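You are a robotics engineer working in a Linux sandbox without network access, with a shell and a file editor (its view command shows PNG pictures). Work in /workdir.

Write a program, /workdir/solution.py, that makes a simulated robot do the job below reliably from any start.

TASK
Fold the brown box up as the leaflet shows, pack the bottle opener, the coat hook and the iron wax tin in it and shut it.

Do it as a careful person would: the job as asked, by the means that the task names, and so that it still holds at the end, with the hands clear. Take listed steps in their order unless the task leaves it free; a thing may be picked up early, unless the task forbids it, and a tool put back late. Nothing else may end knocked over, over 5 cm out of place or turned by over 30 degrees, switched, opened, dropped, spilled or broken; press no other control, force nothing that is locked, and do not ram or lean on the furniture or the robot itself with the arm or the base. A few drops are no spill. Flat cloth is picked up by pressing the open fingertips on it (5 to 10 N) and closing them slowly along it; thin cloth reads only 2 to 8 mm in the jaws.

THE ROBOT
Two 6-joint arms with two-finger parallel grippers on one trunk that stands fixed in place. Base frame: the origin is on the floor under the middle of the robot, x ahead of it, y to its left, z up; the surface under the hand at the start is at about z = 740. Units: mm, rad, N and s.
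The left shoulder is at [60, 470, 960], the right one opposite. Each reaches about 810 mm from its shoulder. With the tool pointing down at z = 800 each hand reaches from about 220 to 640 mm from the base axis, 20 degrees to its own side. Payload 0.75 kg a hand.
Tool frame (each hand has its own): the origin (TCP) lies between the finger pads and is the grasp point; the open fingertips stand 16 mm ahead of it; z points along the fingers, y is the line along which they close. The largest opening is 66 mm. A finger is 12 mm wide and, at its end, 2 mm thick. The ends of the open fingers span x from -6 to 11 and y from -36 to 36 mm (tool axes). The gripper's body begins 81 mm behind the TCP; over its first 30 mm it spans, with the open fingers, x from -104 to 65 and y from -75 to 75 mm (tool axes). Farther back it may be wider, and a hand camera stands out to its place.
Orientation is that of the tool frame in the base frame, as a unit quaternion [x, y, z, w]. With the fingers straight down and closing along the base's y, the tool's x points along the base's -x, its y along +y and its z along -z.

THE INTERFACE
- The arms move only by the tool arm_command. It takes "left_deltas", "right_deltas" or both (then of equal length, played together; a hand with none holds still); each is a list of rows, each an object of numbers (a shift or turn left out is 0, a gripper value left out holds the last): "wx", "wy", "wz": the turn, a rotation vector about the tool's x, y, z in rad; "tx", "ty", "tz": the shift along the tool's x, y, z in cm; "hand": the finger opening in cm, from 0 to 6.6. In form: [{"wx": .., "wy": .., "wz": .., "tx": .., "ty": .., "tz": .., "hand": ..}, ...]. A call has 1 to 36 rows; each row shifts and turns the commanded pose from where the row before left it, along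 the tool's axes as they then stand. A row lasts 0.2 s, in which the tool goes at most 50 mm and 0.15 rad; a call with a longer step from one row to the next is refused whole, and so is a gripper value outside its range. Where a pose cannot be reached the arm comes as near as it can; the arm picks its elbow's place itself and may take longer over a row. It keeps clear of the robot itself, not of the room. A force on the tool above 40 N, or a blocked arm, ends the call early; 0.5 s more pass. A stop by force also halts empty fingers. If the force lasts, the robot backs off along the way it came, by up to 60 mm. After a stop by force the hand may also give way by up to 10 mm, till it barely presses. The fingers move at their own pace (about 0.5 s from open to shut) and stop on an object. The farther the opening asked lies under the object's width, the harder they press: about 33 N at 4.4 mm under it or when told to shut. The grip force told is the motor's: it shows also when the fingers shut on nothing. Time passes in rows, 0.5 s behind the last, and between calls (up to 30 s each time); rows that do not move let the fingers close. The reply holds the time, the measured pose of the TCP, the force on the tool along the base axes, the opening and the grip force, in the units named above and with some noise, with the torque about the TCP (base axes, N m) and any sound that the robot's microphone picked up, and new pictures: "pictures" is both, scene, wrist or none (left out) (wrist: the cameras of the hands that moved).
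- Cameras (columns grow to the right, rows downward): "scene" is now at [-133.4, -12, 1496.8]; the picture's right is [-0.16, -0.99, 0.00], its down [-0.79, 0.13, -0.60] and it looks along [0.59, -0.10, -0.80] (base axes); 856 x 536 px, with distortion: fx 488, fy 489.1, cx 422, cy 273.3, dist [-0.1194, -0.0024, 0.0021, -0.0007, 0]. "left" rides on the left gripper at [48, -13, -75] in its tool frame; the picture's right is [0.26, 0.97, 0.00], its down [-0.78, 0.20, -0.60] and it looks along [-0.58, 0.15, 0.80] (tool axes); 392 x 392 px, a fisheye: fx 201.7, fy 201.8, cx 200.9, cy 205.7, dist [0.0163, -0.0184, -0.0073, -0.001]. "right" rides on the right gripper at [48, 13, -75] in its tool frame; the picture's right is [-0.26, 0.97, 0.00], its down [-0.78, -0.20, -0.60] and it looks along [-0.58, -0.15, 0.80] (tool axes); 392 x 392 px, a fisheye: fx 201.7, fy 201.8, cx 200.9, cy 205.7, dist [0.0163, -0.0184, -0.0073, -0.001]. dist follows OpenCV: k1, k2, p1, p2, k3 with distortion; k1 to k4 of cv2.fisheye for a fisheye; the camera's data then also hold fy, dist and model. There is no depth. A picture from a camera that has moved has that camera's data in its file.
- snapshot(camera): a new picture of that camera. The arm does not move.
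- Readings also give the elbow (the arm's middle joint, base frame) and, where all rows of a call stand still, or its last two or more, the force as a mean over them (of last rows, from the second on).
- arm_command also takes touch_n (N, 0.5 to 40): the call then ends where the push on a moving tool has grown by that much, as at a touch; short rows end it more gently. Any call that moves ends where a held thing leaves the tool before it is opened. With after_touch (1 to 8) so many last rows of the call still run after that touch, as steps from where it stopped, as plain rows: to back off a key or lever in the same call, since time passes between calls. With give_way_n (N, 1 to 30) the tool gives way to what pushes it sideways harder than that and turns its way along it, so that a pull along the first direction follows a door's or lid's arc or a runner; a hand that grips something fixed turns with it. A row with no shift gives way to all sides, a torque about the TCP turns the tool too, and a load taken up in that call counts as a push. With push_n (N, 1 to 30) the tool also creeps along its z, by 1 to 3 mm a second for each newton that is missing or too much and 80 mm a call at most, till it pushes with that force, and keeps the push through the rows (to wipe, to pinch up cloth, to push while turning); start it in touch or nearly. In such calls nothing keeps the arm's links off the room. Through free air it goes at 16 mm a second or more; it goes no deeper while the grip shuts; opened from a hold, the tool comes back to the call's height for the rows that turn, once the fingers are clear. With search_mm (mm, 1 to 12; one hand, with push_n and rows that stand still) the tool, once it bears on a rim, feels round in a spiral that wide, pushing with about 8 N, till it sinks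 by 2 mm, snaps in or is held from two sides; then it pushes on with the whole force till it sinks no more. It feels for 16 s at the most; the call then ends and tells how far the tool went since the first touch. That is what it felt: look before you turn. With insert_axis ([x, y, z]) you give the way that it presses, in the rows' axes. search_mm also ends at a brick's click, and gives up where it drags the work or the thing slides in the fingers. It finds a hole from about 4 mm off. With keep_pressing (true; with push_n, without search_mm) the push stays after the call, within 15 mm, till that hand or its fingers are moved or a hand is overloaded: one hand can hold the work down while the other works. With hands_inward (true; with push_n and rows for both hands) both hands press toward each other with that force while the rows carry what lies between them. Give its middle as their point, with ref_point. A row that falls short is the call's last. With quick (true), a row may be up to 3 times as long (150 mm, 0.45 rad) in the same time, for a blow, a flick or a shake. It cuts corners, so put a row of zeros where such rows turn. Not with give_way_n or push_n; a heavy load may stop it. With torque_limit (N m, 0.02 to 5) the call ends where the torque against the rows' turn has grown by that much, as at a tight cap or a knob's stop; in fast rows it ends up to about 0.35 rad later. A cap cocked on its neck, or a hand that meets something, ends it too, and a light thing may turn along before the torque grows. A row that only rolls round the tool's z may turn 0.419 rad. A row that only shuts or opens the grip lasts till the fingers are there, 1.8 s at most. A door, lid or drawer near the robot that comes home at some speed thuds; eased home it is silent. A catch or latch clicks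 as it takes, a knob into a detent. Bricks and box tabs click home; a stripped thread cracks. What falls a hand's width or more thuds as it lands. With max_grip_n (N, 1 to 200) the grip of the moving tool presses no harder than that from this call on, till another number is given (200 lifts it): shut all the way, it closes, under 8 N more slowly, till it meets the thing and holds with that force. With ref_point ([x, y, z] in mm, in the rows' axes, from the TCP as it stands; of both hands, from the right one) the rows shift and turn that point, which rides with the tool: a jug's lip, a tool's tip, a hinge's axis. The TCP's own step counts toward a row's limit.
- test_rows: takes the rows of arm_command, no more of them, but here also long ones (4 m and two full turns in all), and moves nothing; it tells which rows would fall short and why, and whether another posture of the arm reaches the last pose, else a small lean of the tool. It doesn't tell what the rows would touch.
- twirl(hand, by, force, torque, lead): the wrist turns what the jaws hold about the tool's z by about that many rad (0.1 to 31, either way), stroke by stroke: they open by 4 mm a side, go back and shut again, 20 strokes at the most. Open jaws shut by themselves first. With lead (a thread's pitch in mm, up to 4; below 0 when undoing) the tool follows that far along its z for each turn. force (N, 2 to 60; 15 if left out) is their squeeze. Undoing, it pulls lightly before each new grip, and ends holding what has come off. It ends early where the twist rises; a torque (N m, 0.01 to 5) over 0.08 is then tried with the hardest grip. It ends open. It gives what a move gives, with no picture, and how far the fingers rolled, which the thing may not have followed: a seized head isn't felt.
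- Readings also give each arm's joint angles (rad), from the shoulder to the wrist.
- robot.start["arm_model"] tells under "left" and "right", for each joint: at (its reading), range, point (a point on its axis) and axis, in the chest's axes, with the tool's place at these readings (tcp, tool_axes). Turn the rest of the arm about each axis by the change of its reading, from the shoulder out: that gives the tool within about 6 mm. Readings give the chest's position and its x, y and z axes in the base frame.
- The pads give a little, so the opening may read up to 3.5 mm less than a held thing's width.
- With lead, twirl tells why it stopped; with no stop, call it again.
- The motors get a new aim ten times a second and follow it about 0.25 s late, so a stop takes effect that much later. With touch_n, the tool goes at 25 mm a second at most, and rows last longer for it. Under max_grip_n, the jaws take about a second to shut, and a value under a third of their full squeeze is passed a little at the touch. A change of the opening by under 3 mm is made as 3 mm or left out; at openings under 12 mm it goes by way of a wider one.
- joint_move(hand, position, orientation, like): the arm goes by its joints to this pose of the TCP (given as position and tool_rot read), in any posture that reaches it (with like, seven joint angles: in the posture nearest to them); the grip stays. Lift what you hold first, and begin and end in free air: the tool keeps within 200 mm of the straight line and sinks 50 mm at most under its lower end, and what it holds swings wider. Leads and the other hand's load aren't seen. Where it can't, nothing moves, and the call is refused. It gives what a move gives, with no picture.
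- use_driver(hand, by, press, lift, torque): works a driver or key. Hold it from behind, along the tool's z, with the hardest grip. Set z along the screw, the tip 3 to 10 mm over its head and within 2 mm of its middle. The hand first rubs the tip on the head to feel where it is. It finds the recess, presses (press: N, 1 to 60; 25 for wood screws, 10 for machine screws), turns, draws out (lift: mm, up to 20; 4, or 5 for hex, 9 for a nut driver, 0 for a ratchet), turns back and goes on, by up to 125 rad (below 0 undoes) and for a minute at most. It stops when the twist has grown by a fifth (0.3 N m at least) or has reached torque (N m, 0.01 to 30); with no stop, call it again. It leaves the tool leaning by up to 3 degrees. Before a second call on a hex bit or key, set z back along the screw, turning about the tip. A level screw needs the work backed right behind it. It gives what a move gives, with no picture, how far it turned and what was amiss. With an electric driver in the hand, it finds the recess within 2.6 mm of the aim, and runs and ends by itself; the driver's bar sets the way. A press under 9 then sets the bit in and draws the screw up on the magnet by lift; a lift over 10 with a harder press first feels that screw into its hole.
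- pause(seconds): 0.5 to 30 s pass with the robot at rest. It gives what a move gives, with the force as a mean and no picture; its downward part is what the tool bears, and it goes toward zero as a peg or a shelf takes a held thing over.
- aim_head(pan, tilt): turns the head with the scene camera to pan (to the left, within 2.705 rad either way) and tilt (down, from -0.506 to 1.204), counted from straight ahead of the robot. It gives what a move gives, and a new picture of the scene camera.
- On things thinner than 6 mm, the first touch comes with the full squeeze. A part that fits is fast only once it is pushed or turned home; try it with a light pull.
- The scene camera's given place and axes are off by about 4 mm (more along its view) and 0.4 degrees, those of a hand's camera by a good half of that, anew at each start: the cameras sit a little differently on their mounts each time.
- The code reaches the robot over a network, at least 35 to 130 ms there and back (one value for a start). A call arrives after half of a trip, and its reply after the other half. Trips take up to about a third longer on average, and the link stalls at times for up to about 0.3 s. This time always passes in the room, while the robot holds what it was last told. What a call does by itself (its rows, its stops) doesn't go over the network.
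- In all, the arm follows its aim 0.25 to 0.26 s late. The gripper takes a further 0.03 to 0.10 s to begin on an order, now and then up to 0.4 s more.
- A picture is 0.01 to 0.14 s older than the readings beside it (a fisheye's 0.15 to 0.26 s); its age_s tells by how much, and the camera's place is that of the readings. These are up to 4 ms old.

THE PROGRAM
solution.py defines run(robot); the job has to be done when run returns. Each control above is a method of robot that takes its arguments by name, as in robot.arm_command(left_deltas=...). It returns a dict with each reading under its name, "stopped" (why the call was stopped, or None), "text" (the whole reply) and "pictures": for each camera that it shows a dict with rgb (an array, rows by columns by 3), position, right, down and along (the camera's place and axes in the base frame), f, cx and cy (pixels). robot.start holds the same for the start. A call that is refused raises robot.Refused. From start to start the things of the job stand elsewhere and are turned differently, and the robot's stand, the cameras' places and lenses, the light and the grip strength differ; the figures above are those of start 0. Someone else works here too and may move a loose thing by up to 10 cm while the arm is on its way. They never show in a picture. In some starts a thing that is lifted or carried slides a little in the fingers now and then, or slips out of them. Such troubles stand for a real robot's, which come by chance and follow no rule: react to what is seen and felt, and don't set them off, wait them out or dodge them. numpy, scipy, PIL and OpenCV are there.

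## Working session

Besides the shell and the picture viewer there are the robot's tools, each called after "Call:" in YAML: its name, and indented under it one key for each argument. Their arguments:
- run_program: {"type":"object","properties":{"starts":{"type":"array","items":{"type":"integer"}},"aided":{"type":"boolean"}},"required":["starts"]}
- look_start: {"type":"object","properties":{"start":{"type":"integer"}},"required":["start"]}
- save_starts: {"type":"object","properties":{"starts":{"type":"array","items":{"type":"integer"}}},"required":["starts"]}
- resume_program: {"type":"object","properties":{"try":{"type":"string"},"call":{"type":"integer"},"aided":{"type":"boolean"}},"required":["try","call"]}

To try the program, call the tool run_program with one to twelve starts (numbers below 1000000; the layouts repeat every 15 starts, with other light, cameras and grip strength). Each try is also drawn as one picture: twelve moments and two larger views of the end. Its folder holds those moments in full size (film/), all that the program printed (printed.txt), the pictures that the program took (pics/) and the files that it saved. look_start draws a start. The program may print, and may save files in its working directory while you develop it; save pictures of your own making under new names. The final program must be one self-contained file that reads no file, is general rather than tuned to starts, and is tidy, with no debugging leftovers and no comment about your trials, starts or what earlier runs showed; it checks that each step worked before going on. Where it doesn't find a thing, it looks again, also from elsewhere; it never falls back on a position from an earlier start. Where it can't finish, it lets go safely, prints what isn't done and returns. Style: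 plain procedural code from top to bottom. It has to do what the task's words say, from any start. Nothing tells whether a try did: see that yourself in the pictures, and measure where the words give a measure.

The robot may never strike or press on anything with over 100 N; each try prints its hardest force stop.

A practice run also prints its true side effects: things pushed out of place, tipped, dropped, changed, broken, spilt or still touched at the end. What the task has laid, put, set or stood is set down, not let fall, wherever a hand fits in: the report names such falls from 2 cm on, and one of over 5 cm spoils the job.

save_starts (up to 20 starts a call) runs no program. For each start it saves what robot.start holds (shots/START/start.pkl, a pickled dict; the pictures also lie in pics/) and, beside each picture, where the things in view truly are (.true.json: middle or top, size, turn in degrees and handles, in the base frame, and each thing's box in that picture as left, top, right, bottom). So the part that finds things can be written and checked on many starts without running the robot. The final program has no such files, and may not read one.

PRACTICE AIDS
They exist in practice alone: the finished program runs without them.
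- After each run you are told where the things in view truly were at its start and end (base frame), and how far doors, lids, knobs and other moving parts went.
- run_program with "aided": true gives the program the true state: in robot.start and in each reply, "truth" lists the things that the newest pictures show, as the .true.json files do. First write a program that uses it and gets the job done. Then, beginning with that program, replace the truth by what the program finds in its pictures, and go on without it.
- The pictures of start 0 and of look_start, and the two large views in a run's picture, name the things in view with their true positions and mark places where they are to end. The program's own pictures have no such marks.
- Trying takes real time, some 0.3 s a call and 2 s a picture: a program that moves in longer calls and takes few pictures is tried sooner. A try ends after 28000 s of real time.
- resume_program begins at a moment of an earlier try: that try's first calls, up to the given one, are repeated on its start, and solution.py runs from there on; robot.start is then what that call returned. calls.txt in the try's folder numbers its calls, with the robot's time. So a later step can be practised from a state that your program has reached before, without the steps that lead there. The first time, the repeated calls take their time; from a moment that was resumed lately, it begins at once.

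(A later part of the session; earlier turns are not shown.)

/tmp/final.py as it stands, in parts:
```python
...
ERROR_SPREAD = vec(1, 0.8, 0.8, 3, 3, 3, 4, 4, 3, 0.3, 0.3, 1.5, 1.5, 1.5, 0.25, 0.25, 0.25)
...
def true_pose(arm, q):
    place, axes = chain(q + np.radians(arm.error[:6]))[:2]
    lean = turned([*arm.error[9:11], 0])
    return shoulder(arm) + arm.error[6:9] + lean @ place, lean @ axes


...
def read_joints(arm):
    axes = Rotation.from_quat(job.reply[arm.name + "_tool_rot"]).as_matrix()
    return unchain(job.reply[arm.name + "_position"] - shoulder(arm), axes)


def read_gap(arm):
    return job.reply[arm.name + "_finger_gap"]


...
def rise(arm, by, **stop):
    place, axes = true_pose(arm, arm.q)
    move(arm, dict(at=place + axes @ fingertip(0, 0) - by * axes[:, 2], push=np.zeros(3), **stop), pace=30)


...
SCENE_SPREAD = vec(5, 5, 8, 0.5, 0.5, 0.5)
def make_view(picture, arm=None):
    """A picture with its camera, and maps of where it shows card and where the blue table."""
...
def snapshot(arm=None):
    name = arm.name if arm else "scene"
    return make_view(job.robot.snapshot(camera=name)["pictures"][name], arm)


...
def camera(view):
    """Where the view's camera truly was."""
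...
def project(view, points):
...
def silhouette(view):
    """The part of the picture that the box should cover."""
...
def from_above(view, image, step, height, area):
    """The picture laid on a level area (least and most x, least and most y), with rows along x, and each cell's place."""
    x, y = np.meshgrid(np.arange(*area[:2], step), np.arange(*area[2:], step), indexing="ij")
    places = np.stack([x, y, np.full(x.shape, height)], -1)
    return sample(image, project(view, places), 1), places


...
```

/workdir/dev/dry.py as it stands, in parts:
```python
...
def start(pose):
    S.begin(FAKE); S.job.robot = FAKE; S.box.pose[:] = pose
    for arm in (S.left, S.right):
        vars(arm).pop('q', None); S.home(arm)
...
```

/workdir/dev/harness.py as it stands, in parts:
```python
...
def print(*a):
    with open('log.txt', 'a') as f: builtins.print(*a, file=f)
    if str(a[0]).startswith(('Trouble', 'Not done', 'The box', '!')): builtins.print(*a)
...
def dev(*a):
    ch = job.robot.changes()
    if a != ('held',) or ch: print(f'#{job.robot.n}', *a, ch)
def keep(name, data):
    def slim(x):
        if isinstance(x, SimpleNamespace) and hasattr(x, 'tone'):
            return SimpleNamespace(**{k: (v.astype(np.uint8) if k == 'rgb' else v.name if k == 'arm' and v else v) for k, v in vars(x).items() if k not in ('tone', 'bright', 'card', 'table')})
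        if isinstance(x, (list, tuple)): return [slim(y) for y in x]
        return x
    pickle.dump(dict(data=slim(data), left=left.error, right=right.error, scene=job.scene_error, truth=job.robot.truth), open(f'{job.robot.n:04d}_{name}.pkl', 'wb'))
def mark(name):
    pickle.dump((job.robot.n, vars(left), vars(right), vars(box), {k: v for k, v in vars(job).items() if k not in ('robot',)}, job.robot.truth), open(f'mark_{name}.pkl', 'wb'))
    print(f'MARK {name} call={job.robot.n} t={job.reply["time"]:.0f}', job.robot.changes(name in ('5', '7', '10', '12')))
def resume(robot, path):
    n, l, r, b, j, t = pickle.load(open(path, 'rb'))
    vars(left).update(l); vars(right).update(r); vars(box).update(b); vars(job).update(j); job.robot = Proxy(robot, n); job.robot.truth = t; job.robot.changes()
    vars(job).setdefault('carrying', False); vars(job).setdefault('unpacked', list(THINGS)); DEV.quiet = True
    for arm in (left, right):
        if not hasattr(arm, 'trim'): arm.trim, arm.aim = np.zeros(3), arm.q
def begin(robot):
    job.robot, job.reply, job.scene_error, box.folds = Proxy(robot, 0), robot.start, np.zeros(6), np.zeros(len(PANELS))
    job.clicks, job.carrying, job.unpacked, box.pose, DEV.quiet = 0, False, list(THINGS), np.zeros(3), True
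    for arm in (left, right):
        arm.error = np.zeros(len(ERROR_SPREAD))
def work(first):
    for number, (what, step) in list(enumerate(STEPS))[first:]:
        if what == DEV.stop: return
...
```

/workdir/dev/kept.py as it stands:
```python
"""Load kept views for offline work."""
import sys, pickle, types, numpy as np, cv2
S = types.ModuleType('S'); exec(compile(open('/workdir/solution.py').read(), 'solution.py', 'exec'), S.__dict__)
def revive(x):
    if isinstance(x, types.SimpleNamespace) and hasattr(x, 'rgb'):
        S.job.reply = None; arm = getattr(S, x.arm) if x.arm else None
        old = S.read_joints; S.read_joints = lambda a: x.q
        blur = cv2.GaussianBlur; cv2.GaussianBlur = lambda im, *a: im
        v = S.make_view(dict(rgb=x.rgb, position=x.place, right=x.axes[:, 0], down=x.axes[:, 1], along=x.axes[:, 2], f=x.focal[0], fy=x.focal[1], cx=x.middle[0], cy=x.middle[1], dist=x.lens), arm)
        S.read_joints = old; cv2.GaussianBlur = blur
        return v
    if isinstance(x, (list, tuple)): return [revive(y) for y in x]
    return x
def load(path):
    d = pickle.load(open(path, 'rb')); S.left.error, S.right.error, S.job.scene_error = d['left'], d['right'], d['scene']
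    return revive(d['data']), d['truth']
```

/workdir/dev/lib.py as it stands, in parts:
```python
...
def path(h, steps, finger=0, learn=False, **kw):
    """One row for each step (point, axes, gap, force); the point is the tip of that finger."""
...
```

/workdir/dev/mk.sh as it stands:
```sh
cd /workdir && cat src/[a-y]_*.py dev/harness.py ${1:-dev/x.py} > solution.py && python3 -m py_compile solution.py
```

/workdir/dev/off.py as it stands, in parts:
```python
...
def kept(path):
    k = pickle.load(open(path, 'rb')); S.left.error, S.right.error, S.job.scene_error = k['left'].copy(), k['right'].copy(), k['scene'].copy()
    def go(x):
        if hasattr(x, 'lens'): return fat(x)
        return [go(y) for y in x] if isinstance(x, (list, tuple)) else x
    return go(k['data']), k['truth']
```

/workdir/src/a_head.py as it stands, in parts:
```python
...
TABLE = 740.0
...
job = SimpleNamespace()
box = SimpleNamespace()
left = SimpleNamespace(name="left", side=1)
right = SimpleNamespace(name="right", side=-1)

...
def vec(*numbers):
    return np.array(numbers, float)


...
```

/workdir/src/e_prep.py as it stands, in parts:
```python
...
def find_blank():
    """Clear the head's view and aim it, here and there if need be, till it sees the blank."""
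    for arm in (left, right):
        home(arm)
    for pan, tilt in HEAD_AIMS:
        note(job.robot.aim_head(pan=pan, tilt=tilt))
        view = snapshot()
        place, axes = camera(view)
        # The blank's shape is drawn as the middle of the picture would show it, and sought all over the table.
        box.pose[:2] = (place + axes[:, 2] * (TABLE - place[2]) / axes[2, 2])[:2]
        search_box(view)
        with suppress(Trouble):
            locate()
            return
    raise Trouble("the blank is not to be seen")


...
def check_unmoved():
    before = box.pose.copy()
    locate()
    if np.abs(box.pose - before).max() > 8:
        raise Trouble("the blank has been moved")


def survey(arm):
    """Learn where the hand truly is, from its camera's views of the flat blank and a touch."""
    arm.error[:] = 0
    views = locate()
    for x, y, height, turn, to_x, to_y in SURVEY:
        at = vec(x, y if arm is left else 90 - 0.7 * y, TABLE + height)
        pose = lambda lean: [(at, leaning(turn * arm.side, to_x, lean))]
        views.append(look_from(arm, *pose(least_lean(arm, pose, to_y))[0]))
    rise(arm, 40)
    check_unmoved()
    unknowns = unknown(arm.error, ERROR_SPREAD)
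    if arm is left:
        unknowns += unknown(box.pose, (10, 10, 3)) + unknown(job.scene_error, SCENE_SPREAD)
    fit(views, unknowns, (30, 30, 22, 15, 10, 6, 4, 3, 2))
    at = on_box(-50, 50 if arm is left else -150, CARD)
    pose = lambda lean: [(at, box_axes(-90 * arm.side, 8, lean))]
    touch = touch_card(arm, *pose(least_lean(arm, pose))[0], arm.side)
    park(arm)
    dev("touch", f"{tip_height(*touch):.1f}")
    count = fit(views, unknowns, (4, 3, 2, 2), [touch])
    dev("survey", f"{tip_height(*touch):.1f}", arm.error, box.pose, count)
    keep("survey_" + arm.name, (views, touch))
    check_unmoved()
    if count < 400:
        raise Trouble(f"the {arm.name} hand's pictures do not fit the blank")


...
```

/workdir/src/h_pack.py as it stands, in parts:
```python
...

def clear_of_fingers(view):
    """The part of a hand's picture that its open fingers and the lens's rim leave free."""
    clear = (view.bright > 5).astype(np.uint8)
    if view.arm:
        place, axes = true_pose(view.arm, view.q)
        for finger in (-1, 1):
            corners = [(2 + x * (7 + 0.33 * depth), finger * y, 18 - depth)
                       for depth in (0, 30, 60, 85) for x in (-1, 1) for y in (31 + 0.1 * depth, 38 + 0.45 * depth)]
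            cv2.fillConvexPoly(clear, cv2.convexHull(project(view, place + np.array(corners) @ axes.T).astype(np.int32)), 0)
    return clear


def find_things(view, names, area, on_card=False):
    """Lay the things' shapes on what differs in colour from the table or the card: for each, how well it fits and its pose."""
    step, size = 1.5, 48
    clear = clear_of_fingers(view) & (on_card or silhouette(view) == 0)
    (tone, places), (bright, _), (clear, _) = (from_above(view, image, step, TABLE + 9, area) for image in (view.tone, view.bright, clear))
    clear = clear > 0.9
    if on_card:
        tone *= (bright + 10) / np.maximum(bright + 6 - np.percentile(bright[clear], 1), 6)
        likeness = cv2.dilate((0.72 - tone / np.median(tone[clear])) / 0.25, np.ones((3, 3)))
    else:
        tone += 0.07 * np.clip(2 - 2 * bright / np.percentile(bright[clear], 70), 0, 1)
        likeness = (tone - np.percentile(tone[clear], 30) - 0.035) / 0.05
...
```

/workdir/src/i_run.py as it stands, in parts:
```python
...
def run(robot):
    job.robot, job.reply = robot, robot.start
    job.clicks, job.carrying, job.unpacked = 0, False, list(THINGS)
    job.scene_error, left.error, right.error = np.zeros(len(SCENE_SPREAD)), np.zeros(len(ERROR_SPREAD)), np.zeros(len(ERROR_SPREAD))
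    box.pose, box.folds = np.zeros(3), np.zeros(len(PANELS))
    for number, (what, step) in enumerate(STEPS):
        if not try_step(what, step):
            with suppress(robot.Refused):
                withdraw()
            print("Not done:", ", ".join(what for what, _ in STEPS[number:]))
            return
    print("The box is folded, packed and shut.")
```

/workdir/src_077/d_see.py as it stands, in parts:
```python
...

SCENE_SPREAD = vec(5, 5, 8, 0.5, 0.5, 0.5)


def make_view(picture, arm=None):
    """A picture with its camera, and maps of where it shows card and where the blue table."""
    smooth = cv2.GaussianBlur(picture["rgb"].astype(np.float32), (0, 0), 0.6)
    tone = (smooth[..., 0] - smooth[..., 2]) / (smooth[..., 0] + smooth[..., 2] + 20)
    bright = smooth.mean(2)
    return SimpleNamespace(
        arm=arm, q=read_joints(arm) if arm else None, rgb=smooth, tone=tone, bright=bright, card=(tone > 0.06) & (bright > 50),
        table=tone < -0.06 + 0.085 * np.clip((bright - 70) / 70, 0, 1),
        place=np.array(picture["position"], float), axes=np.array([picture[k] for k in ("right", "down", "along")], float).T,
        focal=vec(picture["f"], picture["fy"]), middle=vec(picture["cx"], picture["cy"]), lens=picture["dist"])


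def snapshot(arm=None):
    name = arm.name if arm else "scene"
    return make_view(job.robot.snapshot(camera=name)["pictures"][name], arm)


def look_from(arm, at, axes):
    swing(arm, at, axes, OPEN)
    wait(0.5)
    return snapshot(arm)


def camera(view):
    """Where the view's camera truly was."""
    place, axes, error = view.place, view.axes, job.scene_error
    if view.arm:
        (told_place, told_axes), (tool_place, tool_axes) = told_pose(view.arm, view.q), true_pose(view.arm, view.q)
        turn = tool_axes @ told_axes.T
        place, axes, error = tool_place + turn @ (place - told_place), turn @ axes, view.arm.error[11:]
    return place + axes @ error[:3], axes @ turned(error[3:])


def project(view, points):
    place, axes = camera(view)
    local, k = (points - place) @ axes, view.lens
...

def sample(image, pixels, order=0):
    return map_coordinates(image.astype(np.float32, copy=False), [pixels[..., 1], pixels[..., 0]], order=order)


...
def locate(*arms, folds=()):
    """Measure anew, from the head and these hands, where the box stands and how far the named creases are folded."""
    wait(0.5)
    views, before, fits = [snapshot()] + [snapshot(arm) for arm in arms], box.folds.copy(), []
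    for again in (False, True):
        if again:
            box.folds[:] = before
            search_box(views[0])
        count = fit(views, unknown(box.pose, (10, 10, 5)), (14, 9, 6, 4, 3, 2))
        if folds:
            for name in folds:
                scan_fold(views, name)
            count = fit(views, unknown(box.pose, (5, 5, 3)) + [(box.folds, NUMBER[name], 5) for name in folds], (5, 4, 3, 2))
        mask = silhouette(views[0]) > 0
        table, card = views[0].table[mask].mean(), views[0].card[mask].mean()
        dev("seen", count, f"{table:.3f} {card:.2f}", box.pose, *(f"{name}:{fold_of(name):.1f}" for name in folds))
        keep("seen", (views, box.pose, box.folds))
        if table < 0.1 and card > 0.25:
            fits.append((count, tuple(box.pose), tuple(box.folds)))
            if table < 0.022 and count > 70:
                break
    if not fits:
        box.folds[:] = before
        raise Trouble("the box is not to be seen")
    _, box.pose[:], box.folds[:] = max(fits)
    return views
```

```bash
cd /workdir; rm -rf src_078; cp -r src src_078; python3 - <<'E'
import re
p='src/d_see.py'; s=open(p).read()
a=s.index('def make_view'); b=s.index('def snapshot')
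s=s[:a]+'''def make_view(picture, arm=None):
    """A picture with its camera, which is the head's or an arm's."""
    view = SimpleNamespace(
        arm=arm, q=read_joints(arm) if arm else None, gap=read_gap(arm) if arm else None,
        rgb=cv2.GaussianBlur(picture["rgb"].astype(np.float32), (0, 0), 0.6),
        place=np.array(picture["position"], float), axes=np.array([picture[k] for k in ("right", "down", "along")], float).T,
        focal=vec(picture["f"], picture["fy"]), middle=vec(picture["cx"], picture["cy"]), lens=picture["dist"])
    classify(view)
    return view


def classify(view):
    """Map how warm and how bright the view is, and where it shows card and where the blue table."""
    owner, red, blue = view.arm or head, view.rgb[..., 0], view.rgb[..., 2]
    view.tone = (red - blue - owner.cast * (red + blue)) / (red + blue + 20)
    view.bright = view.rgb.mean(2) * owner.gain
    view.clear = clear_of_fingers(view)
    view.card = view.clear & (view.tone > 0.06) & (view.bright > 50)
    view.table = view.clear & (view.tone < -0.06 + 0.085 * np.clip((view.bright - 70) / 70, 0, 1))


def balance(views):
    """Make up for a camera's colour cast and exposure, by its views of the blank and the table around it."""
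    owner, tones, brights = views[0].arm or head, [], []
    for view in views:
        tone, bright = (from_above(view, image, 4, TABLE, WORK_AREA)[0] for image in (view.tone, view.bright * view.clear))
        lit = bright > 0.7 * np.percentile(bright, 95)
        tones, brights = [*tones, *tone[lit]], [*brights, *bright[lit]]
    owner.cast += 1.06 * (np.mean(np.percentile(tones, (12, 88))) - 0.04)
    owner.gain *= 185 / np.median(brights)
    for view in views:
        classify(view)


'''+s[b:]
s=s.replace('''SCENE_SPREAD = vec(5, 5, 8, 0.5, 0.5, 0.5)
''','''HEAD_SPREAD = vec(5, 5, 8, 0.5, 0.5, 0.5)
WORK_AREA = 250, 600, -150, 400
''')
s=s.replace('''def sample(image''','''def clear_of_fingers(view):
    """The part of a picture that a hand's fingers and its lens's rim leave free."""
    clear = (view.bright > 5).astype(np.uint8)
    if view.arm:
        place, axes = true_pose(view.arm, view.q)
        for finger in (-1, 1):
            corners = [(2 + x * (7 + 0.33 * depth), finger * (view.gap / 2 + y), 18 - depth)
                       for depth in (0, 30, 60, 85) for x in (-1, 1) for y in (0.1 * depth - 2, 5 + 0.45 * depth)]
            cv2.fillConvexPoly(clear, cv2.convexHull(project(view, place + np.array(corners) @ axes.T).astype(np.int32)), 0)
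    return clear > 0


def sample(image''')
s=s.replace('job.scene_error','head.error')
open(p,'w').write(s)

p='src/h_pack.py'; s=open(p).read()
a=s.index('def clear_of_fingers'); b=s.index('def find_things')
s=s[:a]+s[b:]
s=s.replace('clear = clear_of_fingers(view) & (on_card','clear = view.clear & (on_card')
open(p,'w').write(s)

p='src/a_head.py'; s=open(p).read()
s=s.replace('box = SimpleNamespace()\n','box = SimpleNamespace()\nhead = SimpleNamespace(name="scene")\n')
open(p,'w').write(s)

p='src/e_prep.py'; s=open(p).read()
s=s.replace('job.scene_error, SCENE_SPREAD','head.error, HEAD_SPREAD')
s=s.replace('''        view = snapshot()
        place, axes = camera(view)
''','''        view = snapshot()
        balance([view])
        place, axes = camera(view)
''')
s=s.replace('''    rise(arm, 40)
    check_unmoved()
''','''    balance(views[1:])
    dev("cast", f"{arm.cast:.3f} {arm.gain:.2f} head {head.cast:.3f} {head.gain:.2f}")
    rise(arm, 40)
    check_unmoved()
''')
open(p,'w').write(s)

p='src/i_run.py'; s=open(p).read()
s=s.replace('''    job.scene_error, left.error, right.error = np.zeros(len(SCENE_SPREAD)), np.zeros(len(ERROR_SPREAD)), np.zeros(len(ERROR_SPREAD))
''','''    for owner, spread in ((head, HEAD_SPREAD), (left, ERROR_SPREAD), (right, ERROR_SPREAD)):
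        owner.error, owner.cast, owner.gain = np.zeros(len(spread)), 0.0, 1.0
''')
open(p,'w').write(s)

p='dev/harness.py'; s=open(p).read()
s=s.replace("('tone', 'bright', 'card', 'table')","('tone', 'bright', 'card', 'table', 'clear')")
s=s.replace("scene=job.scene_error, truth","scene=head.error, casts={o.name: (o.cast, o.gain) for o in (head, left, right)}, truth")
s=s.replace("{k: v for k, v in vars(job).items() if k not in ('robot',)}, job.robot.truth)","{**{k: v for k, v in vars(job).items() if k not in ('robot',)}, 'head': vars(head)}, job.robot.truth)")
s=s.replace("    vars(job).setdefault('carrying', False);","""    vars(head).update(j.get('head', dict(error=j.get('scene_error'))))
    for o in (head, left, right): vars(o).setdefault('cast', 0.0); vars(o).setdefault('gain', 1.0)
    vars(job).setdefault('carrying', False);""")
s=s.replace("job.robot, job.reply, job.scene_error, box.folds = Proxy","job.robot, job.reply, head.error, box.folds = Proxy")
s=s.replace("""        arm.error = np.zeros(len(ERROR_SPREAD))
def work""","""        arm.error = np.zeros(len(ERROR_SPREAD))
    for o in (head, left, right): o.cast, o.gain = 0.0, 1.0
def work""")
open(p,'w').write(s)

p='dev/kept.py'; s=open(p).read()
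s=s.replace("old = S.read_joints; S.read_joints = lambda a: x.q","old = S.read_joints, S.read_gap; S.read_joints = lambda a: x.q; S.read_gap = lambda a: getattr(x, 'gap', 66.0)")
s=s.replace("S.read_joints = old;","S.read_joints, S.read_gap = old;")
s=s.replace("def load(path):\n    d = pickle.load(open(path, 'rb')); S.left.error, S.right.error, S.job.scene_error = d['left'], d['right'], d['scene']\n",
"""def reset():
    for o, n in ((S.head, 6), (S.left, 17), (S.right, 17)): o.error, o.cast, o.gain = np.zeros(n), 0.0, 1.0
reset()
def load(path):
    d = pickle.load(open(path, 'rb')); S.left.error, S.right.error, S.head.error = d['left'], d['right'], d['scene']
    for o in (S.head, S.left, S.right): o.cast, o.gain = d.get('casts', {}).get(o.name, (o.cast, o.gain))
""")
open(p,'w').write(s)
E
grep -n "scene_error\|SCENE_SPREAD" src/* dev/*.py | head -20; sh dev/mk.sh; ls runs/078_start30 | head -30; cat dev/final.py
```

```text
dev/harness.py:61:    vars(head).update(j.get('head', dict(error=j.get('scene_error'))))
dev/off.py:4:S.job.scene_error = np.zeros(6); S.box.folds = np.zeros(len(S.PANELS))
dev/off.py:21:    k = pickle.load(open(path, 'rb')); S.left.error, S.right.error, S.job.scene_error = k['left'].copy(), k['right'].copy(), k['scene'].copy()
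dev/t.py:5:    box.folds=np.zeros(len(PANELS)); job.scene_error=np.zeros(6); left.error=np.zeros(17); right.error=np.zeros(17)
dev/t.py:18:        n=fit([sv]+V[-7:],unknown(arm.error,ERROR_SPREAD)+(unknown(box.pose,(10,10,3))+unknown(job.scene_error,SCENE_SPREAD) if arm is left else []),(30,30,22,15,10,6,4,3,2))
dev/t.py:19:        print(k,arm.name,n,box.pose,job.scene_error,arm.error,round(time.time()-t,1))
0006_seen.pkl
0008_seen.pkl
0032_seen.pkl
0043_survey_left.pkl
0045_seen.pkl
0047_seen.pkl
0071_seen.pkl
0077_seen.pkl
0101_seen.pkl
0107_seen.pkl
0131_seen.pkl
0137_seen.pkl
0161_seen.pkl
0167_seen.pkl
0191_seen.pkl
0197_seen.pkl
0221_seen.pkl
calls.txt
film
film.png
log.txt
mark_1.pkl
mark_2.pkl
pics
printed.txt
solution.py
"""Build the final solution.py from src/ without the dev lines."""
import glob, re, sys
text = ''.join(open(p).read() for p in sorted(glob.glob('/workdir/src/[a-y]_*.py')))
lines = [l for l in text.split('\n') if not re.match(r"\s*(DEV\.|dev\(|keep\(|mark\(|print\('CURL'|print\('   tips')", l)]
text = '\n'.join(lines).rstrip() + '\n'
text = re.sub(r'\n+(# -{20,} )', r'\n\n\n\1', text)
assert 'DEV' not in text and 'truth' not in text
compile(text, 'solution.py', 'exec')
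open(sys.argv[1] if len(sys.argv) > 1 else '/workdir/solution.py', 'w').write(text)
print(len(text.split('\n')), 'lines; longest', max(map(len, text.split('\n'))))
```

```bash
cd /workdir; cat > dev/bal.py <<'E'
import sys,glob,pickle,json; sys.path.insert(0,'/workdir/dev')
from kept import *
np.set_printoptions(precision=3,suppress=True,linewidth=200)
def tones(vs):
    C,B=[],[]
    for v in vs:
        m=S.silhouette(v); cl=v.clear&(v.bright>110)
        i=(cv2.erode(m,np.ones((9,9)))>0)&cl; o=(cv2.dilate(m,np.ones((25,25)))>cv2.dilate(m,np.ones((11,11))))&cl
        C+=list(v.tone[i]);B+=list(v.tone[o])
    return np.median(C),np.median(B)
R=[]
for d in sorted(glob.glob('/workdir/shots/*'),key=lambda s:int(s.split('/')[-1])):
    reset(); st=pickle.load(open(d+'/start.pkl','rb')); S.job.reply=st
    T=json.load(open(d+'/pics/000_scene.true.json')); T=T['things'] if isinstance(T,dict) else T
    t=[t for t in T if t['name']=='brown box'][0]; S.box.pose=S.vec(t['centre'][0]+2.2,t['centre'][1]-1.7,t['yaw']+.4); S.box.folds=np.zeros(len(S.PANELS))
    v=S.make_view(st['pictures']['scene']); S.balance([v])
    R.append([int(d.split('/')[-1]),S.head.cast,S.head.gain,*tones([v]),v.table[S.silhouette(v)>0].mean()])
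R=np.array(R); print(np.percentile(R,[0,5,50,95,100],axis=0)); print(R[np.argsort(R[:,2])[[0,1,-2,-1]]])
R=[]
for f in sorted(glob.glob('/workdir/runs/07[78]_start*/*survey*.pkl')):
    reset(); (views,touch),T=load(f); t=T['brown box']; S.box.pose=S.vec(t['centre'][0]+2.2,t['centre'][1]-1.7,t['yaw']+.4)
    for vs in (views[:1],views[1:]):
        o=vs[0].arm or S.head; S.balance(vs); R.append([o is S.head,o.cast,o.gain,*tones(vs)])
R=np.array(R)
for k in (1,0): print(np.percentile(R[R[:,0]==k],[0,5,50,95,100],axis=0))
E
python3 dev/bal.py
```

```text
[[   0.      -0.05     0.858    0.145   -0.103    0.004]
 [   3.7     -0.042    0.895    0.15    -0.101    0.006]
 [1021.      -0.001    1.064    0.169   -0.089    0.023]
 [1054.3      0.039    1.185    0.18    -0.072    0.046]
 [1058.       0.105    1.276    0.182   -0.067    0.066]]
[[1046.      -0.014    0.858    0.148   -0.072    0.041]
 [   4.      -0.       0.883    0.149   -0.073    0.032]
 [1001.      -0.004    1.23     0.178   -0.101    0.019]
 [1030.       0.008    1.276    0.18    -0.099    0.011]]
[[ 1.    -0.046  0.907  0.158 -0.097]
 [ 1.    -0.036  0.924  0.158 -0.096]
 [ 1.    -0.     1.064  0.171 -0.088]
 [ 1.     0.024  1.164  0.178 -0.08 ]
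 [ 1.     0.025  1.203  0.178 -0.078]]
[[ 0.    -0.045  0.855  0.116 -0.074]
 [ 0.    -0.04   0.865  0.12  -0.072]
 [ 0.    -0.012  0.948  0.138 -0.064]
 [ 0.     0.028  1.054  0.152 -0.047]
 [ 0.     0.031  1.103  0.154 -0.046]]
```

```bash
cd /workdir; python3 - <<'E'
p='src/d_see.py'; s=open(p).read()
s=s.replace("if table < 0.1 and card > 0.25:","if table < 0.1 and card > 0.4 and count > 75:").replace("if table < 0.022 and count > 70:","if table < 0.022 and count > 110:")
open(p,'w').write(s)
E
sh dev/mk.sh
timeout 500 python3 dev/dry.py 2>&1 | tail -15
```

```text
-- folding the wings
-- tilting the lid
-- raising the rear wall and the flap
left bend_lid:1042 rail~other.forearm=16
-- shutting the lid
left shut_lid:1091 rail~flap=0 rail~lid=0 eye~lid=1 eye~flap=3
left shut_lid:1091 rail~lid=0 rail~flap=0 d405~lid=0 d405~flap=0
left shut_lid:1091 rail~lid=0 d405~lid=0 d405~flap=0 d405~far wing=0
left shut_lid:1092 rail~lid=0 d405~lid=0 d405~far wing=0 wrist~flap=0
left shut_lid:1094 rail~lid=0 d405~lid=0 d405~far wing=0 wrist~lid=0
left shut_lid:1094 rail~lid=0 d405~far wing=0 wrist~flap=0 forearm~flap=1
left shut_lid:1094 rail~lid=0 wrist~flap=0 d405~far wing=0
left shut_lid:1094 rail~lid=0
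left shut_lid:1095 rail~lid=5
left send_both:240 rail~lid=7
```

Call:
run_program:
  starts: [1049,1017,1028,1029,1053,1019,1052,1013,1046,1030,30,40]
  aided: true

```text
start 1049: the program ran to its end; ended at 1470 s after 810 calls; force stops 0; side effects: none; picture: runs/082_start1049/film.png
truly, at the start (base frame, mm): brown box middle [431.0, 166.0, 741.0], turned 5.0 degrees; bottle opener middle [318.0, -108.0, 748.0], turned -123.0 degrees; brown box inside top [430.0, 168.0, 743.0], turned 5.0 degrees; coat hook middle [366.0, -299.0, 749.0], turned 46.0 degrees; iron wax tin middle [504.0, -215.0, 749.0], turned 140.0 degrees; brown box left side middle [315.0, 157.0, 741.0], turned to 0.0 degrees (shut 90.0, open 0.0); brown box left front ear middle [323.0, 55.0, 741.0], turned to -0.0 degrees (shut 90.0, open 0.0); brown box inner wall middle [443.0, 10.0, 741.0], turned to 0.0 degrees (shut 90.0, open 0.0); brown box front wall middle [439.0, 65.0, 741.0], turned to -0.0 degrees (shut 90.0, open 0.0); brown box wall top middle [441.0, 37.0, 741.0], turned to -0.0 degrees (shut 90.0, open 0.0); brown box left back ear middle [307.0, 257.0, 741.0], turned to 0.0 degrees (shut 90.0, open 0.0); brown box back wall middle [422.0, 267.0, 741.0], turned to -0.0 degrees (shut 90.0, open 0.0); brown box right side middle [546.0, 176.0, 741.0], turned to 0.0 degrees (shut 90.0, open 0.0); brown box right front ear middle [555.0, 74.0, 741.0], turned to -0.0 degrees (shut 90.0, open 0.0); brown box left lid wing middle [309.0, 357.0, 741.0], turned to 0.0 degrees (shut 90.0, open 0.0); brown box lid middle [415.0, 363.0, 741.0], turned to 0.0 degrees (shut 90.0, open 0.0)
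truly, at the end (base frame, mm): brown box middle [342.0, 40.0, 741.0], turned 0.0 degrees; bottle opener middle [295.0, 41.0, 751.0], turned 90.0 degrees; brown box inside top [342.0, 42.0, 743.0], turned 0.0 degrees; coat hook middle [366.0, -299.0, 749.0], turned 46.0 degrees; iron wax tin middle [504.0, -215.0, 749.0], turned 140.0 degrees; brown box lid flap middle [341.0, 265.0, 881.0], turned to 58.5 degrees (shut 90.0, open 0.0); brown box lid middle [342.0, 211.0, 817.0], turned to 0.2 degrees (shut 90.0, open 0.0); brown box left lid wing middle [255.0, 202.0, 833.0], turned to 91.3 degrees (shut 90.0, open 0.0); brown box right lid wing middle [428.0, 202.0, 833.0], turned to 91.4 degrees (shut 90.0, open 0.0); brown box back wall middle [342.0, 136.0, 757.0], turned to 38.4 degrees (shut 90.0, open 0.0); brown box left back ear middle [277.0, 112.0, 766.0], turned to 92.5 degrees (shut 90.0, open 0.0); brown box right back ear middle [406.0, 113.0, 767.0], turned to 92.5 degrees (shut 90.0, open 0.0); scrap tray middle [427.0, -680.0, 752.0], turned -90.0 degrees; brown box wall top middle [342.0, -33.0, 791.0], turned to 81.2 degrees (shut 90.0, open 0.0); brown box front wall middle [342.0, -36.0, 766.0], turned to 89.5 degrees (shut 90.0, open 0.0); brown box left side middle [250.0, 40.0, 766.0], turned to 89.1 degrees (shut 90.0, open 0.0)
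truly, parts that move: brown box left side turns from 90 (shut) to 0 (open) degrees: 0 at the start, 0 to 147.5 on the way, 89.1 at the end; brown box left front ear turns from 90 (shut) to 0 (open) degrees: -0 at the start, -31.5 to 147.9 on the way, 89.6 at the end; brown box inner wall turns from 90 (shut) to 0 (open) degrees: 0 at the start, -1.3 to 107.1 on the way, 97.9 at the end; brown box front wall turns from 90 (shut) to 0 (open) degrees: -0 at the start, -1.8 to 90.6 on the way, 89.5 at the end; brown box wall top turns from 90 (shut) to 0 (open) degrees: -0 at the start, -0.1 to 98.3 on the way, 81.2 at the end; brown box left back ear turns from 90 (shut) to 0 (open) degrees: 0 at the start, -31.4 to 157.1 on the way, 92.5 at the end; brown box back wall turns from 90 (shut) to 0 (open) degrees: -0 at the start, -1 to 83.6 on the way, 38.4 at the end; brown box right side turns from 90 (shut) to 0 (open) degrees: 0 at the start, 0 to 147.1 on the way, 88.8 at the end
Trouble in packing the things: the coat hook is not to be seen
Trouble in packing the things: the coat hook is not to be seen
Trouble in packing the things: the coat hook is not to be seen
Trouble in packing the things: the coat hook is not to be seen
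Trouble in packing the things: the coat hook is not to be seen
Trouble in packing the things: the coat hook is not to be seen
Not done: packing the things

start 1017: the program ran to its end; ended at 488 s after 285 calls; force stops 0; side effects: none; picture: runs/082_start1017/film.png
truly, at the start (base frame, mm): brown box middle [431.0, 54.0, 741.0], turned 4.0 degrees; bottle opener middle [628.0, -167.0, 748.0], turned 15.0 degrees; brown box inside top [431.0, 56.0, 743.0], turned 4.0 degrees; coat hook middle [582.0, -328.0, 749.0], turned -23.0 degrees; iron wax tin middle [488.0, -208.0, 749.0], turned 119.0 degrees; brown box left side middle [315.0, 45.0, 741.0], turned to 0.0 degrees (shut 90.0, open 0.0); brown box left back ear middle [307.0, 146.0, 741.0], turned to 0.0 degrees (shut 90.0, open 0.0); brown box left front ear middle [323.0, -57.0, 741.0], turned to -0.0 degrees (shut 90.0, open 0.0); brown box back wall middle [423.0, 155.0, 741.0], turned to -0.0 degrees (shut 90.0, open 0.0); brown box front wall middle [439.0, -47.0, 741.0], turned to -0.0 degrees (shut 90.0, open 0.0); brown box wall top middle [441.0, -75.0, 741.0], turned to -0.0 degrees (shut 90.0, open 0.0); brown box inner wall middle [443.0, -102.0, 741.0], turned to -0.0 degrees (shut 90.0, open 0.0); brown box left lid wing middle [310.0, 246.0, 741.0], turned to 0.0 degrees (shut 90.0, open 0.0); brown box right side middle [547.0, 63.0, 741.0], turned to 0.0 degrees (shut 90.0, open 0.0); brown box lid middle [416.0, 251.0, 741.0], turned to 0.0 degrees (shut 90.0, open 0.0); brown box right back ear middle [539.0, 164.0, 741.0], turned to 0.0 degrees (shut 90.0, open 0.0)
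truly, at the end (base frame, mm): brown box middle [365.0, 104.0, 742.0], turned -2.0 degrees; bottle opener middle [628.0, -167.0, 748.0], turned 15.0 degrees; brown box inside top [365.0, 106.0, 743.0], turned -2.0 degrees; coat hook middle [582.0, -328.0, 749.0], turned -23.0 degrees; iron wax tin middle [488.0, -208.0, 749.0], turned 119.0 degrees; brown box lid flap middle [373.0, 393.0, 742.0], turned to 0.0 degrees (shut 90.0, open 0.0); brown box lid middle [370.0, 301.0, 741.0], turned to -0.0 degrees (shut 90.0, open 0.0); brown box left lid wing middle [265.0, 308.0, 742.0], turned to 0.2 degrees (shut 90.0, open 0.0); brown box left back ear middle [269.0, 207.0, 766.0], turned to -14.2 degrees (shut 90.0, open 0.0); brown box right lid wing middle [476.0, 301.0, 742.0], turned to 0.2 degrees (shut 90.0, open 0.0); brown box back wall middle [368.0, 205.0, 741.0], turned to 0.0 degrees (shut 90.0, open 0.0); brown box right back ear middle [484.0, 201.0, 742.0], turned to 0.2 degrees (shut 90.0, open 0.0); brown box left side middle [272.0, 107.0, 766.0], turned to 88.4 degrees (shut 90.0, open 0.0); brown box right side middle [481.0, 101.0, 742.0], turned to 0.1 degrees (shut 90.0, open 0.0); brown box inner wall middle [360.0, -52.0, 742.0], turned to 0.0 degrees (shut 90.0, open 0.0); scrap tray middle [477.0, -730.0, 752.0], turned -90.0 degrees
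truly, parts that move: brown box left side turns from 90 (shut) to 0 (open) degrees: 0 at the start, 0 to 149.5 on the way, 88.4 at the end; brown box left back ear turns from 90 (shut) to 0 (open) degrees: 0 at the start, -33.8 to 0.1 on the way, -14.2 at the end; brown box left front ear turns from 90 (shut) to 0 (open) degrees: -0 at the start, -33.2 to -0 on the way, -13.9 at the end; brown box back wall turns from 90 (shut) to 0 (open) degrees: -0 at the start, -0.2 to 0.2 on the way, 0 at the end; brown box front wall turns from 90 (shut) to 0 (open) degrees: -0 at the start, -0 to 0.3 on the way, 0 at the end; brown box wall top turns from 90 (shut) to 0 (open) degrees: -0 at the start, -0.2 to -0 on the way, -0 at the end; brown box inner wall turns from 90 (shut) to 0 (open) degrees: -0 at the start, -0 to 0.2 on the way, 0 at the end; brown box left lid wing turns from 90 (shut) to 0 (open) degrees: 0 at the start, 0 to 0.3 on the way, 0.2 at the end
Trouble in folding the ears: the far front ear is not between the fingers
Trouble in folding the ears: the far front ear is not between the fingers
Trouble in folding the ears: the far front ear is not between the fingers
Trouble in folding the ears: the far front ear is not between the fingers
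Trouble in folding the ears: the far front ear is not between the fingers
Trouble in folding the ears: the far front ear is not between the fingers
Not done: folding the ears

start 1028: the program ran to its end; ended at 1560 s after 855 calls; force stops 1, the hardest at 42 N; side effects: none; picture: runs/082_start1028/film.png
truly, at the start (base frame, mm): brown box middle [441.0, 164.0, 741.0], turned 0.0 degrees; bottle opener middle [375.0, -138.0, 748.0], turned 12.0 degrees; brown box inside top [441.0, 166.0, 743.0], turned 0.0 degrees; coat hook middle [643.0, -240.0, 749.0], turned 4.0 degrees; iron wax tin middle [375.0, -242.0, 749.0], turned -61.0 degrees; brown box left front ear middle [326.0, 61.0, 741.0], turned to -0.0 degrees (shut 90.0, open 0.0); brown box left side middle [325.0, 164.0, 741.0], turned to 0.0 degrees (shut 90.0, open 0.0); brown box front wall middle [442.0, 63.0, 741.0], turned to -0.0 degrees (shut 90.0, open 0.0); brown box wall top middle [442.0, 35.0, 741.0], turned to -0.0 degrees (shut 90.0, open 0.0); brown box inner wall middle [442.0, 8.0, 741.0], turned to -0.0 degrees (shut 90.0, open 0.0); brown box left back ear middle [325.0, 264.0, 741.0], turned to 0.0 degrees (shut 90.0, open 0.0); brown box back wall middle [441.0, 266.0, 741.0], turned to -0.0 degrees (shut 90.0, open 0.0); brown box right front ear middle [558.0, 63.0, 741.0], turned to -0.0 degrees (shut 90.0, open 0.0); brown box right side middle [557.0, 165.0, 741.0], turned to 0.0 degrees (shut 90.0, open 0.0); brown box left lid wing middle [334.0, 364.0, 741.0], turned to 0.0 degrees (shut 90.0, open 0.0); brown box right back ear middle [557.0, 266.0, 741.0], turned to 0.0 degrees (shut 90.0, open 0.0)
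truly, at the end (base frame, mm): brown box middle [340.0, 41.0, 741.0], turned 0.0 degrees; bottle opener middle [292.0, 43.0, 751.0], turned 89.0 degrees; brown box inside top [340.0, 43.0, 743.0], turned 0.0 degrees; iron wax tin middle [340.0, 23.0, 752.0], turned 31.0 degrees; brown box back wall middle [340.0, 118.0, 766.0], turned to 87.8 degrees (shut 90.0, open 0.0); scrap tray middle [477.0, -630.0, 752.0], turned -90.0 degrees; brown box left back ear middle [276.0, 114.0, 766.0], turned to 91.7 degrees (shut 90.0, open 0.0); brown box right back ear middle [405.0, 113.0, 766.0], turned to 91.8 degrees (shut 90.0, open 0.0); brown box lid middle [340.0, 48.0, 787.0], turned to 94.7 degrees (shut 90.0, open 0.0); brown box wall top middle [340.0, -33.0, 791.0], turned to 80.8 degrees (shut 90.0, open 0.0); brown box front wall middle [340.0, -36.0, 766.0], turned to 89.5 degrees (shut 90.0, open 0.0); brown box left lid wing middle [253.0, 46.0, 768.0], turned to 90.9 degrees (shut 90.0, open 0.0); brown box inner wall middle [340.0, -29.0, 767.0], turned to 98.3 degrees (shut 90.0, open 0.0); brown box right lid wing middle [426.0, 45.0, 768.0], turned to 92.0 degrees (shut 90.0, open 0.0); brown box left side middle [249.0, 41.0, 766.0], turned to 89.8 degrees (shut 90.0, open 0.0); leaflet middle [730.0, 311.0, 873.0], turned -91.0 degrees
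truly, parts that move: brown box left front ear turns from 90 (shut) to 0 (open) degrees: -0 at the start, -27.9 to 147.6 on the way, 89.6 at the end; brown box left side turns from 90 (shut) to 0 (open) degrees: 0 at the start, 0 to 146.7 on the way, 89.8 at the end; brown box front wall turns from 90 (shut) to 0 (open) degrees: -0 at the start, -2.9 to 90.5 on the way, 89.5 at the end; brown box wall top turns from 90 (shut) to 0 (open) degrees: -0 at the start, -0.1 to 98.1 on the way, 80.8 at the end; brown box inner wall turns from 90 (shut) to 0 (open) degrees: -0 at the start, -1.4 to 105.6 on the way, 98.3 at the end; brown box left back ear turns from 90 (shut) to 0 (open) degrees: 0 at the start, -27.9 to 158.5 on the way, 91.7 at the end; brown box back wall turns from 90 (shut) to 0 (open) degrees: -0 at the start, -0.9 to 90.6 on the way, 87.8 at the end; brown box right front ear turns from 90 (shut) to 0 (open) degrees: -0 at the start, -30.1 to 148.2 on the way, 89.6 at the end
Trouble in folding the sides: the left arm was stopped on its way
The box is folded, packed and shut.

start 1029: the program ran to its end; ended at 1393 s after 756 calls; force stops 0; side effects: none; picture: runs/082_start1029/film.png
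truly, at the start (base frame, mm): brown box middle [410.0, 57.0, 741.0], turned 7.0 degrees; bottle opener middle [505.0, -202.0, 748.0], turned -104.0 degrees; brown box inside top [410.0, 59.0, 743.0], turned 7.0 degrees; coat hook middle [374.0, -240.0, 749.0], turned 39.0 degrees; iron wax tin middle [659.0, -203.0, 749.0], turned 107.0 degrees; brown box inner wall middle [429.0, -99.0, 741.0], turned to -0.0 degrees (shut 90.0, open 0.0); brown box left side middle [295.0, 43.0, 741.0], turned to 0.0 degrees (shut 90.0, open 0.0); brown box left back ear middle [283.0, 143.0, 741.0], turned to 0.0 degrees (shut 90.0, open 0.0); brown box wall top middle [426.0, -71.0, 741.0], turned to -0.0 degrees (shut 90.0, open 0.0); brown box back wall middle [398.0, 157.0, 741.0], turned to -0.0 degrees (shut 90.0, open 0.0); brown box left front ear middle [308.0, -59.0, 741.0], turned to -0.0 degrees (shut 90.0, open 0.0); brown box front wall middle [423.0, -44.0, 741.0], turned to -0.0 degrees (shut 90.0, open 0.0); brown box left lid wing middle [281.0, 243.0, 741.0], turned to 0.0 degrees (shut 90.0, open 0.0); brown box right side middle [526.0, 71.0, 741.0], turned to 0.0 degrees (shut 90.0, open 0.0); brown box lid middle [386.0, 253.0, 741.0], turned to 0.0 degrees (shut 90.0, open 0.0); brown box right back ear middle [513.0, 171.0, 741.0], turned to 0.0 degrees (shut 90.0, open 0.0)
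truly, at the end (base frame, mm): brown box middle [338.0, 38.0, 741.0], turned -1.0 degrees; bottle opener middle [288.0, 44.0, 751.0], turned 89.0 degrees; brown box inside top [338.0, 39.0, 743.0], turned -1.0 degrees; coat hook middle [362.0, 46.0, 752.0], turned -90.0 degrees; brown box back wall middle [339.0, 115.0, 766.0], turned to 87.6 degrees (shut 90.0, open 0.0); brown box left back ear middle [274.0, 112.0, 766.0], turned to 89.4 degrees (shut 90.0, open 0.0); brown box right back ear middle [403.0, 110.0, 766.0], turned to 90.0 degrees (shut 90.0, open 0.0); brown box lid middle [338.0, 45.0, 788.0], turned to 94.1 degrees (shut 90.0, open 0.0); brown box wall top middle [337.0, -36.0, 791.0], turned to 80.6 degrees (shut 90.0, open 0.0); brown box left lid wing middle [251.0, 43.0, 770.0], turned to 91.2 degrees (shut 90.0, open 0.0); brown box front wall middle [337.0, -39.0, 766.0], turned to 89.5 degrees (shut 90.0, open 0.0); brown box right lid wing middle [424.0, 41.0, 770.0], turned to 90.4 degrees (shut 90.0, open 0.0); brown box left side middle [246.0, 39.0, 766.0], turned to 89.6 degrees (shut 90.0, open 0.0); brown box inner wall middle [337.0, -32.0, 767.0], turned to 98.4 degrees (shut 90.0, open 0.0); brown box right side middle [429.0, 36.0, 766.0], turned to 89.7 degrees (shut 90.0, open 0.0); brown box lid flap middle [337.0, -28.0, 766.0], turned to 85.6 degrees (shut 90.0, open 0.0)
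truly, parts that move: brown box inner wall turns from 90 (shut) to 0 (open) degrees: -0 at the start, -1.3 to 109.8 on the way, 98.4 at the end; brown box left side turns from 90 (shut) to 0 (open) degrees: 0 at the start, 0 to 148.8 on the way, 89.6 at the end; brown box left back ear turns from 90 (shut) to 0 (open) degrees: 0 at the start, -30 to 157.7 on the way, 89.4 at the end; brown box wall top turns from 90 (shut) to 0 (open) degrees: -0 at the start, -0.2 to 98.4 on the way, 80.6 at the end; brown box back wall turns from 90 (shut) to 0 (open) degrees: -0 at the start, -0.6 to 90.6 on the way, 87.6 at the end; brown box left front ear turns from 90 (shut) to 0 (open) degrees: -0 at the start, -29.5 to 147.1 on the way, 89.6 at the end; brown box front wall turns from 90 (shut) to 0 (open) degrees: -0 at the start, -0.7 to 90.5 on the way, 89.5 at the end; brown box left lid wing turns from 90 (shut) to 0 (open) degrees: 0 at the start, 0 to 157 on the way, 91.2 at the end
The box is folded, packed and shut.

start 1053: the program ran to its end; ended at 1329 s after 737 calls; force stops 1, the hardest at 40 N; side effects: none; picture: runs/082_start1053/film.png
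truly, at the start (base frame, mm): brown box middle [419.0, 82.0, 741.0], turned -2.0 degrees; bottle opener middle [387.0, -159.0, 748.0], turned -87.0 degrees; brown box inside top [419.0, 84.0, 743.0], turned -2.0 degrees; coat hook middle [484.0, -299.0, 749.0], turned -64.0 degrees; iron wax tin middle [283.0, -265.0, 749.0], turned 41.0 degrees; brown box left front ear middle [299.0, -15.0, 741.0], turned to -0.0 degrees (shut 90.0, open 0.0); brown box left side middle [303.0, 87.0, 741.0], turned to 0.0 degrees (shut 90.0, open 0.0); brown box front wall middle [415.0, -19.0, 741.0], turned to -0.0 degrees (shut 90.0, open 0.0); brown box wall top middle [414.0, -47.0, 741.0], turned to -0.0 degrees (shut 90.0, open 0.0); brown box left back ear middle [308.0, 188.0, 741.0], turned to 0.0 degrees (shut 90.0, open 0.0); brown box inner wall middle [413.0, -74.0, 741.0], turned to -0.0 degrees (shut 90.0, open 0.0); brown box back wall middle [424.0, 183.0, 741.0], turned to -0.0 degrees (shut 90.0, open 0.0); brown box right front ear middle [531.0, -25.0, 741.0], turned to -0.0 degrees (shut 90.0, open 0.0); brown box right side middle [535.0, 77.0, 741.0], turned to 0.0 degrees (shut 90.0, open 0.0); brown box left lid wing middle [322.0, 287.0, 741.0], turned to 0.0 degrees (shut 90.0, open 0.0); brown box lid middle [428.0, 279.0, 741.0], turned to 0.0 degrees (shut 90.0, open 0.0)
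truly, at the end (base frame, mm): brown box middle [341.0, 33.0, 741.0], turned -1.0 degrees; brown box inside top [341.0, 35.0, 743.0], turned -1.0 degrees; iron wax tin middle [339.0, 17.0, 752.0], turned 102.0 degrees; brown box back wall middle [342.0, 111.0, 766.0], turned to 87.8 degrees (shut 90.0, open 0.0); brown box left back ear middle [278.0, 107.0, 766.0], turned to 91.6 degrees (shut 90.0, open 0.0); brown box right back ear middle [406.0, 105.0, 766.0], turned to 91.7 degrees (shut 90.0, open 0.0); scrap tray middle [427.0, -680.0, 752.0], turned -90.0 degrees; brown box lid middle [341.0, 40.0, 788.0], turned to 94.0 degrees (shut 90.0, open 0.0); brown box wall top middle [340.0, -40.0, 791.0], turned to 80.7 degrees (shut 90.0, open 0.0); brown box front wall middle [340.0, -43.0, 766.0], turned to 89.5 degrees (shut 90.0, open 0.0); brown box left lid wing middle [254.0, 39.0, 769.0], turned to 90.5 degrees (shut 90.0, open 0.0); brown box inner wall middle [340.0, -36.0, 767.0], turned to 98.4 degrees (shut 90.0, open 0.0); brown box lid flap middle [340.0, -32.0, 766.0], turned to 85.8 degrees (shut 90.0, open 0.0); brown box left side middle [249.0, 35.0, 766.0], turned to 89.7 degrees (shut 90.0, open 0.0); brown box right lid wing middle [427.0, 36.0, 769.0], turned to 92.4 degrees (shut 90.0, open 0.0); brown box right side middle [433.0, 32.0, 766.0], turned to 89.8 degrees (shut 90.0, open 0.0)
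truly, parts that move: brown box left front ear turns from 90 (shut) to 0 (open) degrees: -0 at the start, -27.9 to 147.8 on the way, 89.6 at the end; brown box left side turns from 90 (shut) to 0 (open) degrees: 0 at the start, 0 to 146.4 on the way, 89.7 at the end; brown box front wall turns from 90 (shut) to 0 (open) degrees: -0 at the start, -0.9 to 90.6 on the way, 89.5 at the end; brown box wall top turns from 90 (shut) to 0 (open) degrees: -0 at the start, -0.2 to 98.2 on the way, 80.7 at the end; brown box left back ear turns from 90 (shut) to 0 (open) degrees: 0 at the start, -27.9 to 158.4 on the way, 91.6 at the end; brown box inner wall turns from 90 (shut) to 0 (open) degrees: -0 at the start, -1.2 to 110.7 on the way, 98.4 at the end; brown box back wall turns from 90 (shut) to 0 (open) degrees: -0 at the start, -0.8 to 90.6 on the way, 87.8 at the end; brown box right front ear turns from 90 (shut) to 0 (open) degrees: -0 at the start, -27.8 to 148.5 on the way, 89.6 at the end
Trouble in tilting the lid: the left arm was stopped on its way
The box is folded, packed and shut.

start 1019: the program ran to its end; ended at 1383 s after 789 calls; force stops 1, the hardest at 41 N; side effects: none; picture: runs/082_start1019/film.png
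truly, at the start (base frame, mm): brown box middle [431.0, 166.0, 741.0], turned 5.0 degrees; bottle opener middle [318.0, -108.0, 748.0], turned -123.0 degrees; brown box inside top [431.0, 168.0, 743.0], turned 5.0 degrees; coat hook middle [366.0, -299.0, 749.0], turned 46.0 degrees; iron wax tin middle [504.0, -215.0, 749.0], turned 140.0 degrees; brown box left front ear middle [323.0, 55.0, 741.0], turned to -0.0 degrees (shut 90.0, open 0.0); brown box left side middle [315.0, 157.0, 741.0], turned to 0.0 degrees (shut 90.0, open 0.0); brown box front wall middle [439.0, 65.0, 741.0], turned to -0.0 degrees (shut 90.0, open 0.0); brown box wall top middle [441.0, 37.0, 741.0], turned to -0.0 degrees (shut 90.0, open 0.0); brown box inner wall middle [443.0, 10.0, 741.0], turned to 0.0 degrees (shut 90.0, open 0.0); brown box left back ear middle [307.0, 257.0, 741.0], turned to 0.0 degrees (shut 90.0, open 0.0); brown box back wall middle [423.0, 267.0, 741.0], turned to -0.0 degrees (shut 90.0, open 0.0); brown box right front ear middle [555.0, 73.0, 741.0], turned to -0.0 degrees (shut 90.0, open 0.0); brown box right side middle [546.0, 175.0, 741.0], turned to 0.0 degrees (shut 90.0, open 0.0); brown box left lid wing middle [309.0, 357.0, 741.0], turned to 0.0 degrees (shut 90.0, open 0.0); brown box right back ear middle [538.0, 276.0, 741.0], turned to 0.0 degrees (shut 90.0, open 0.0)
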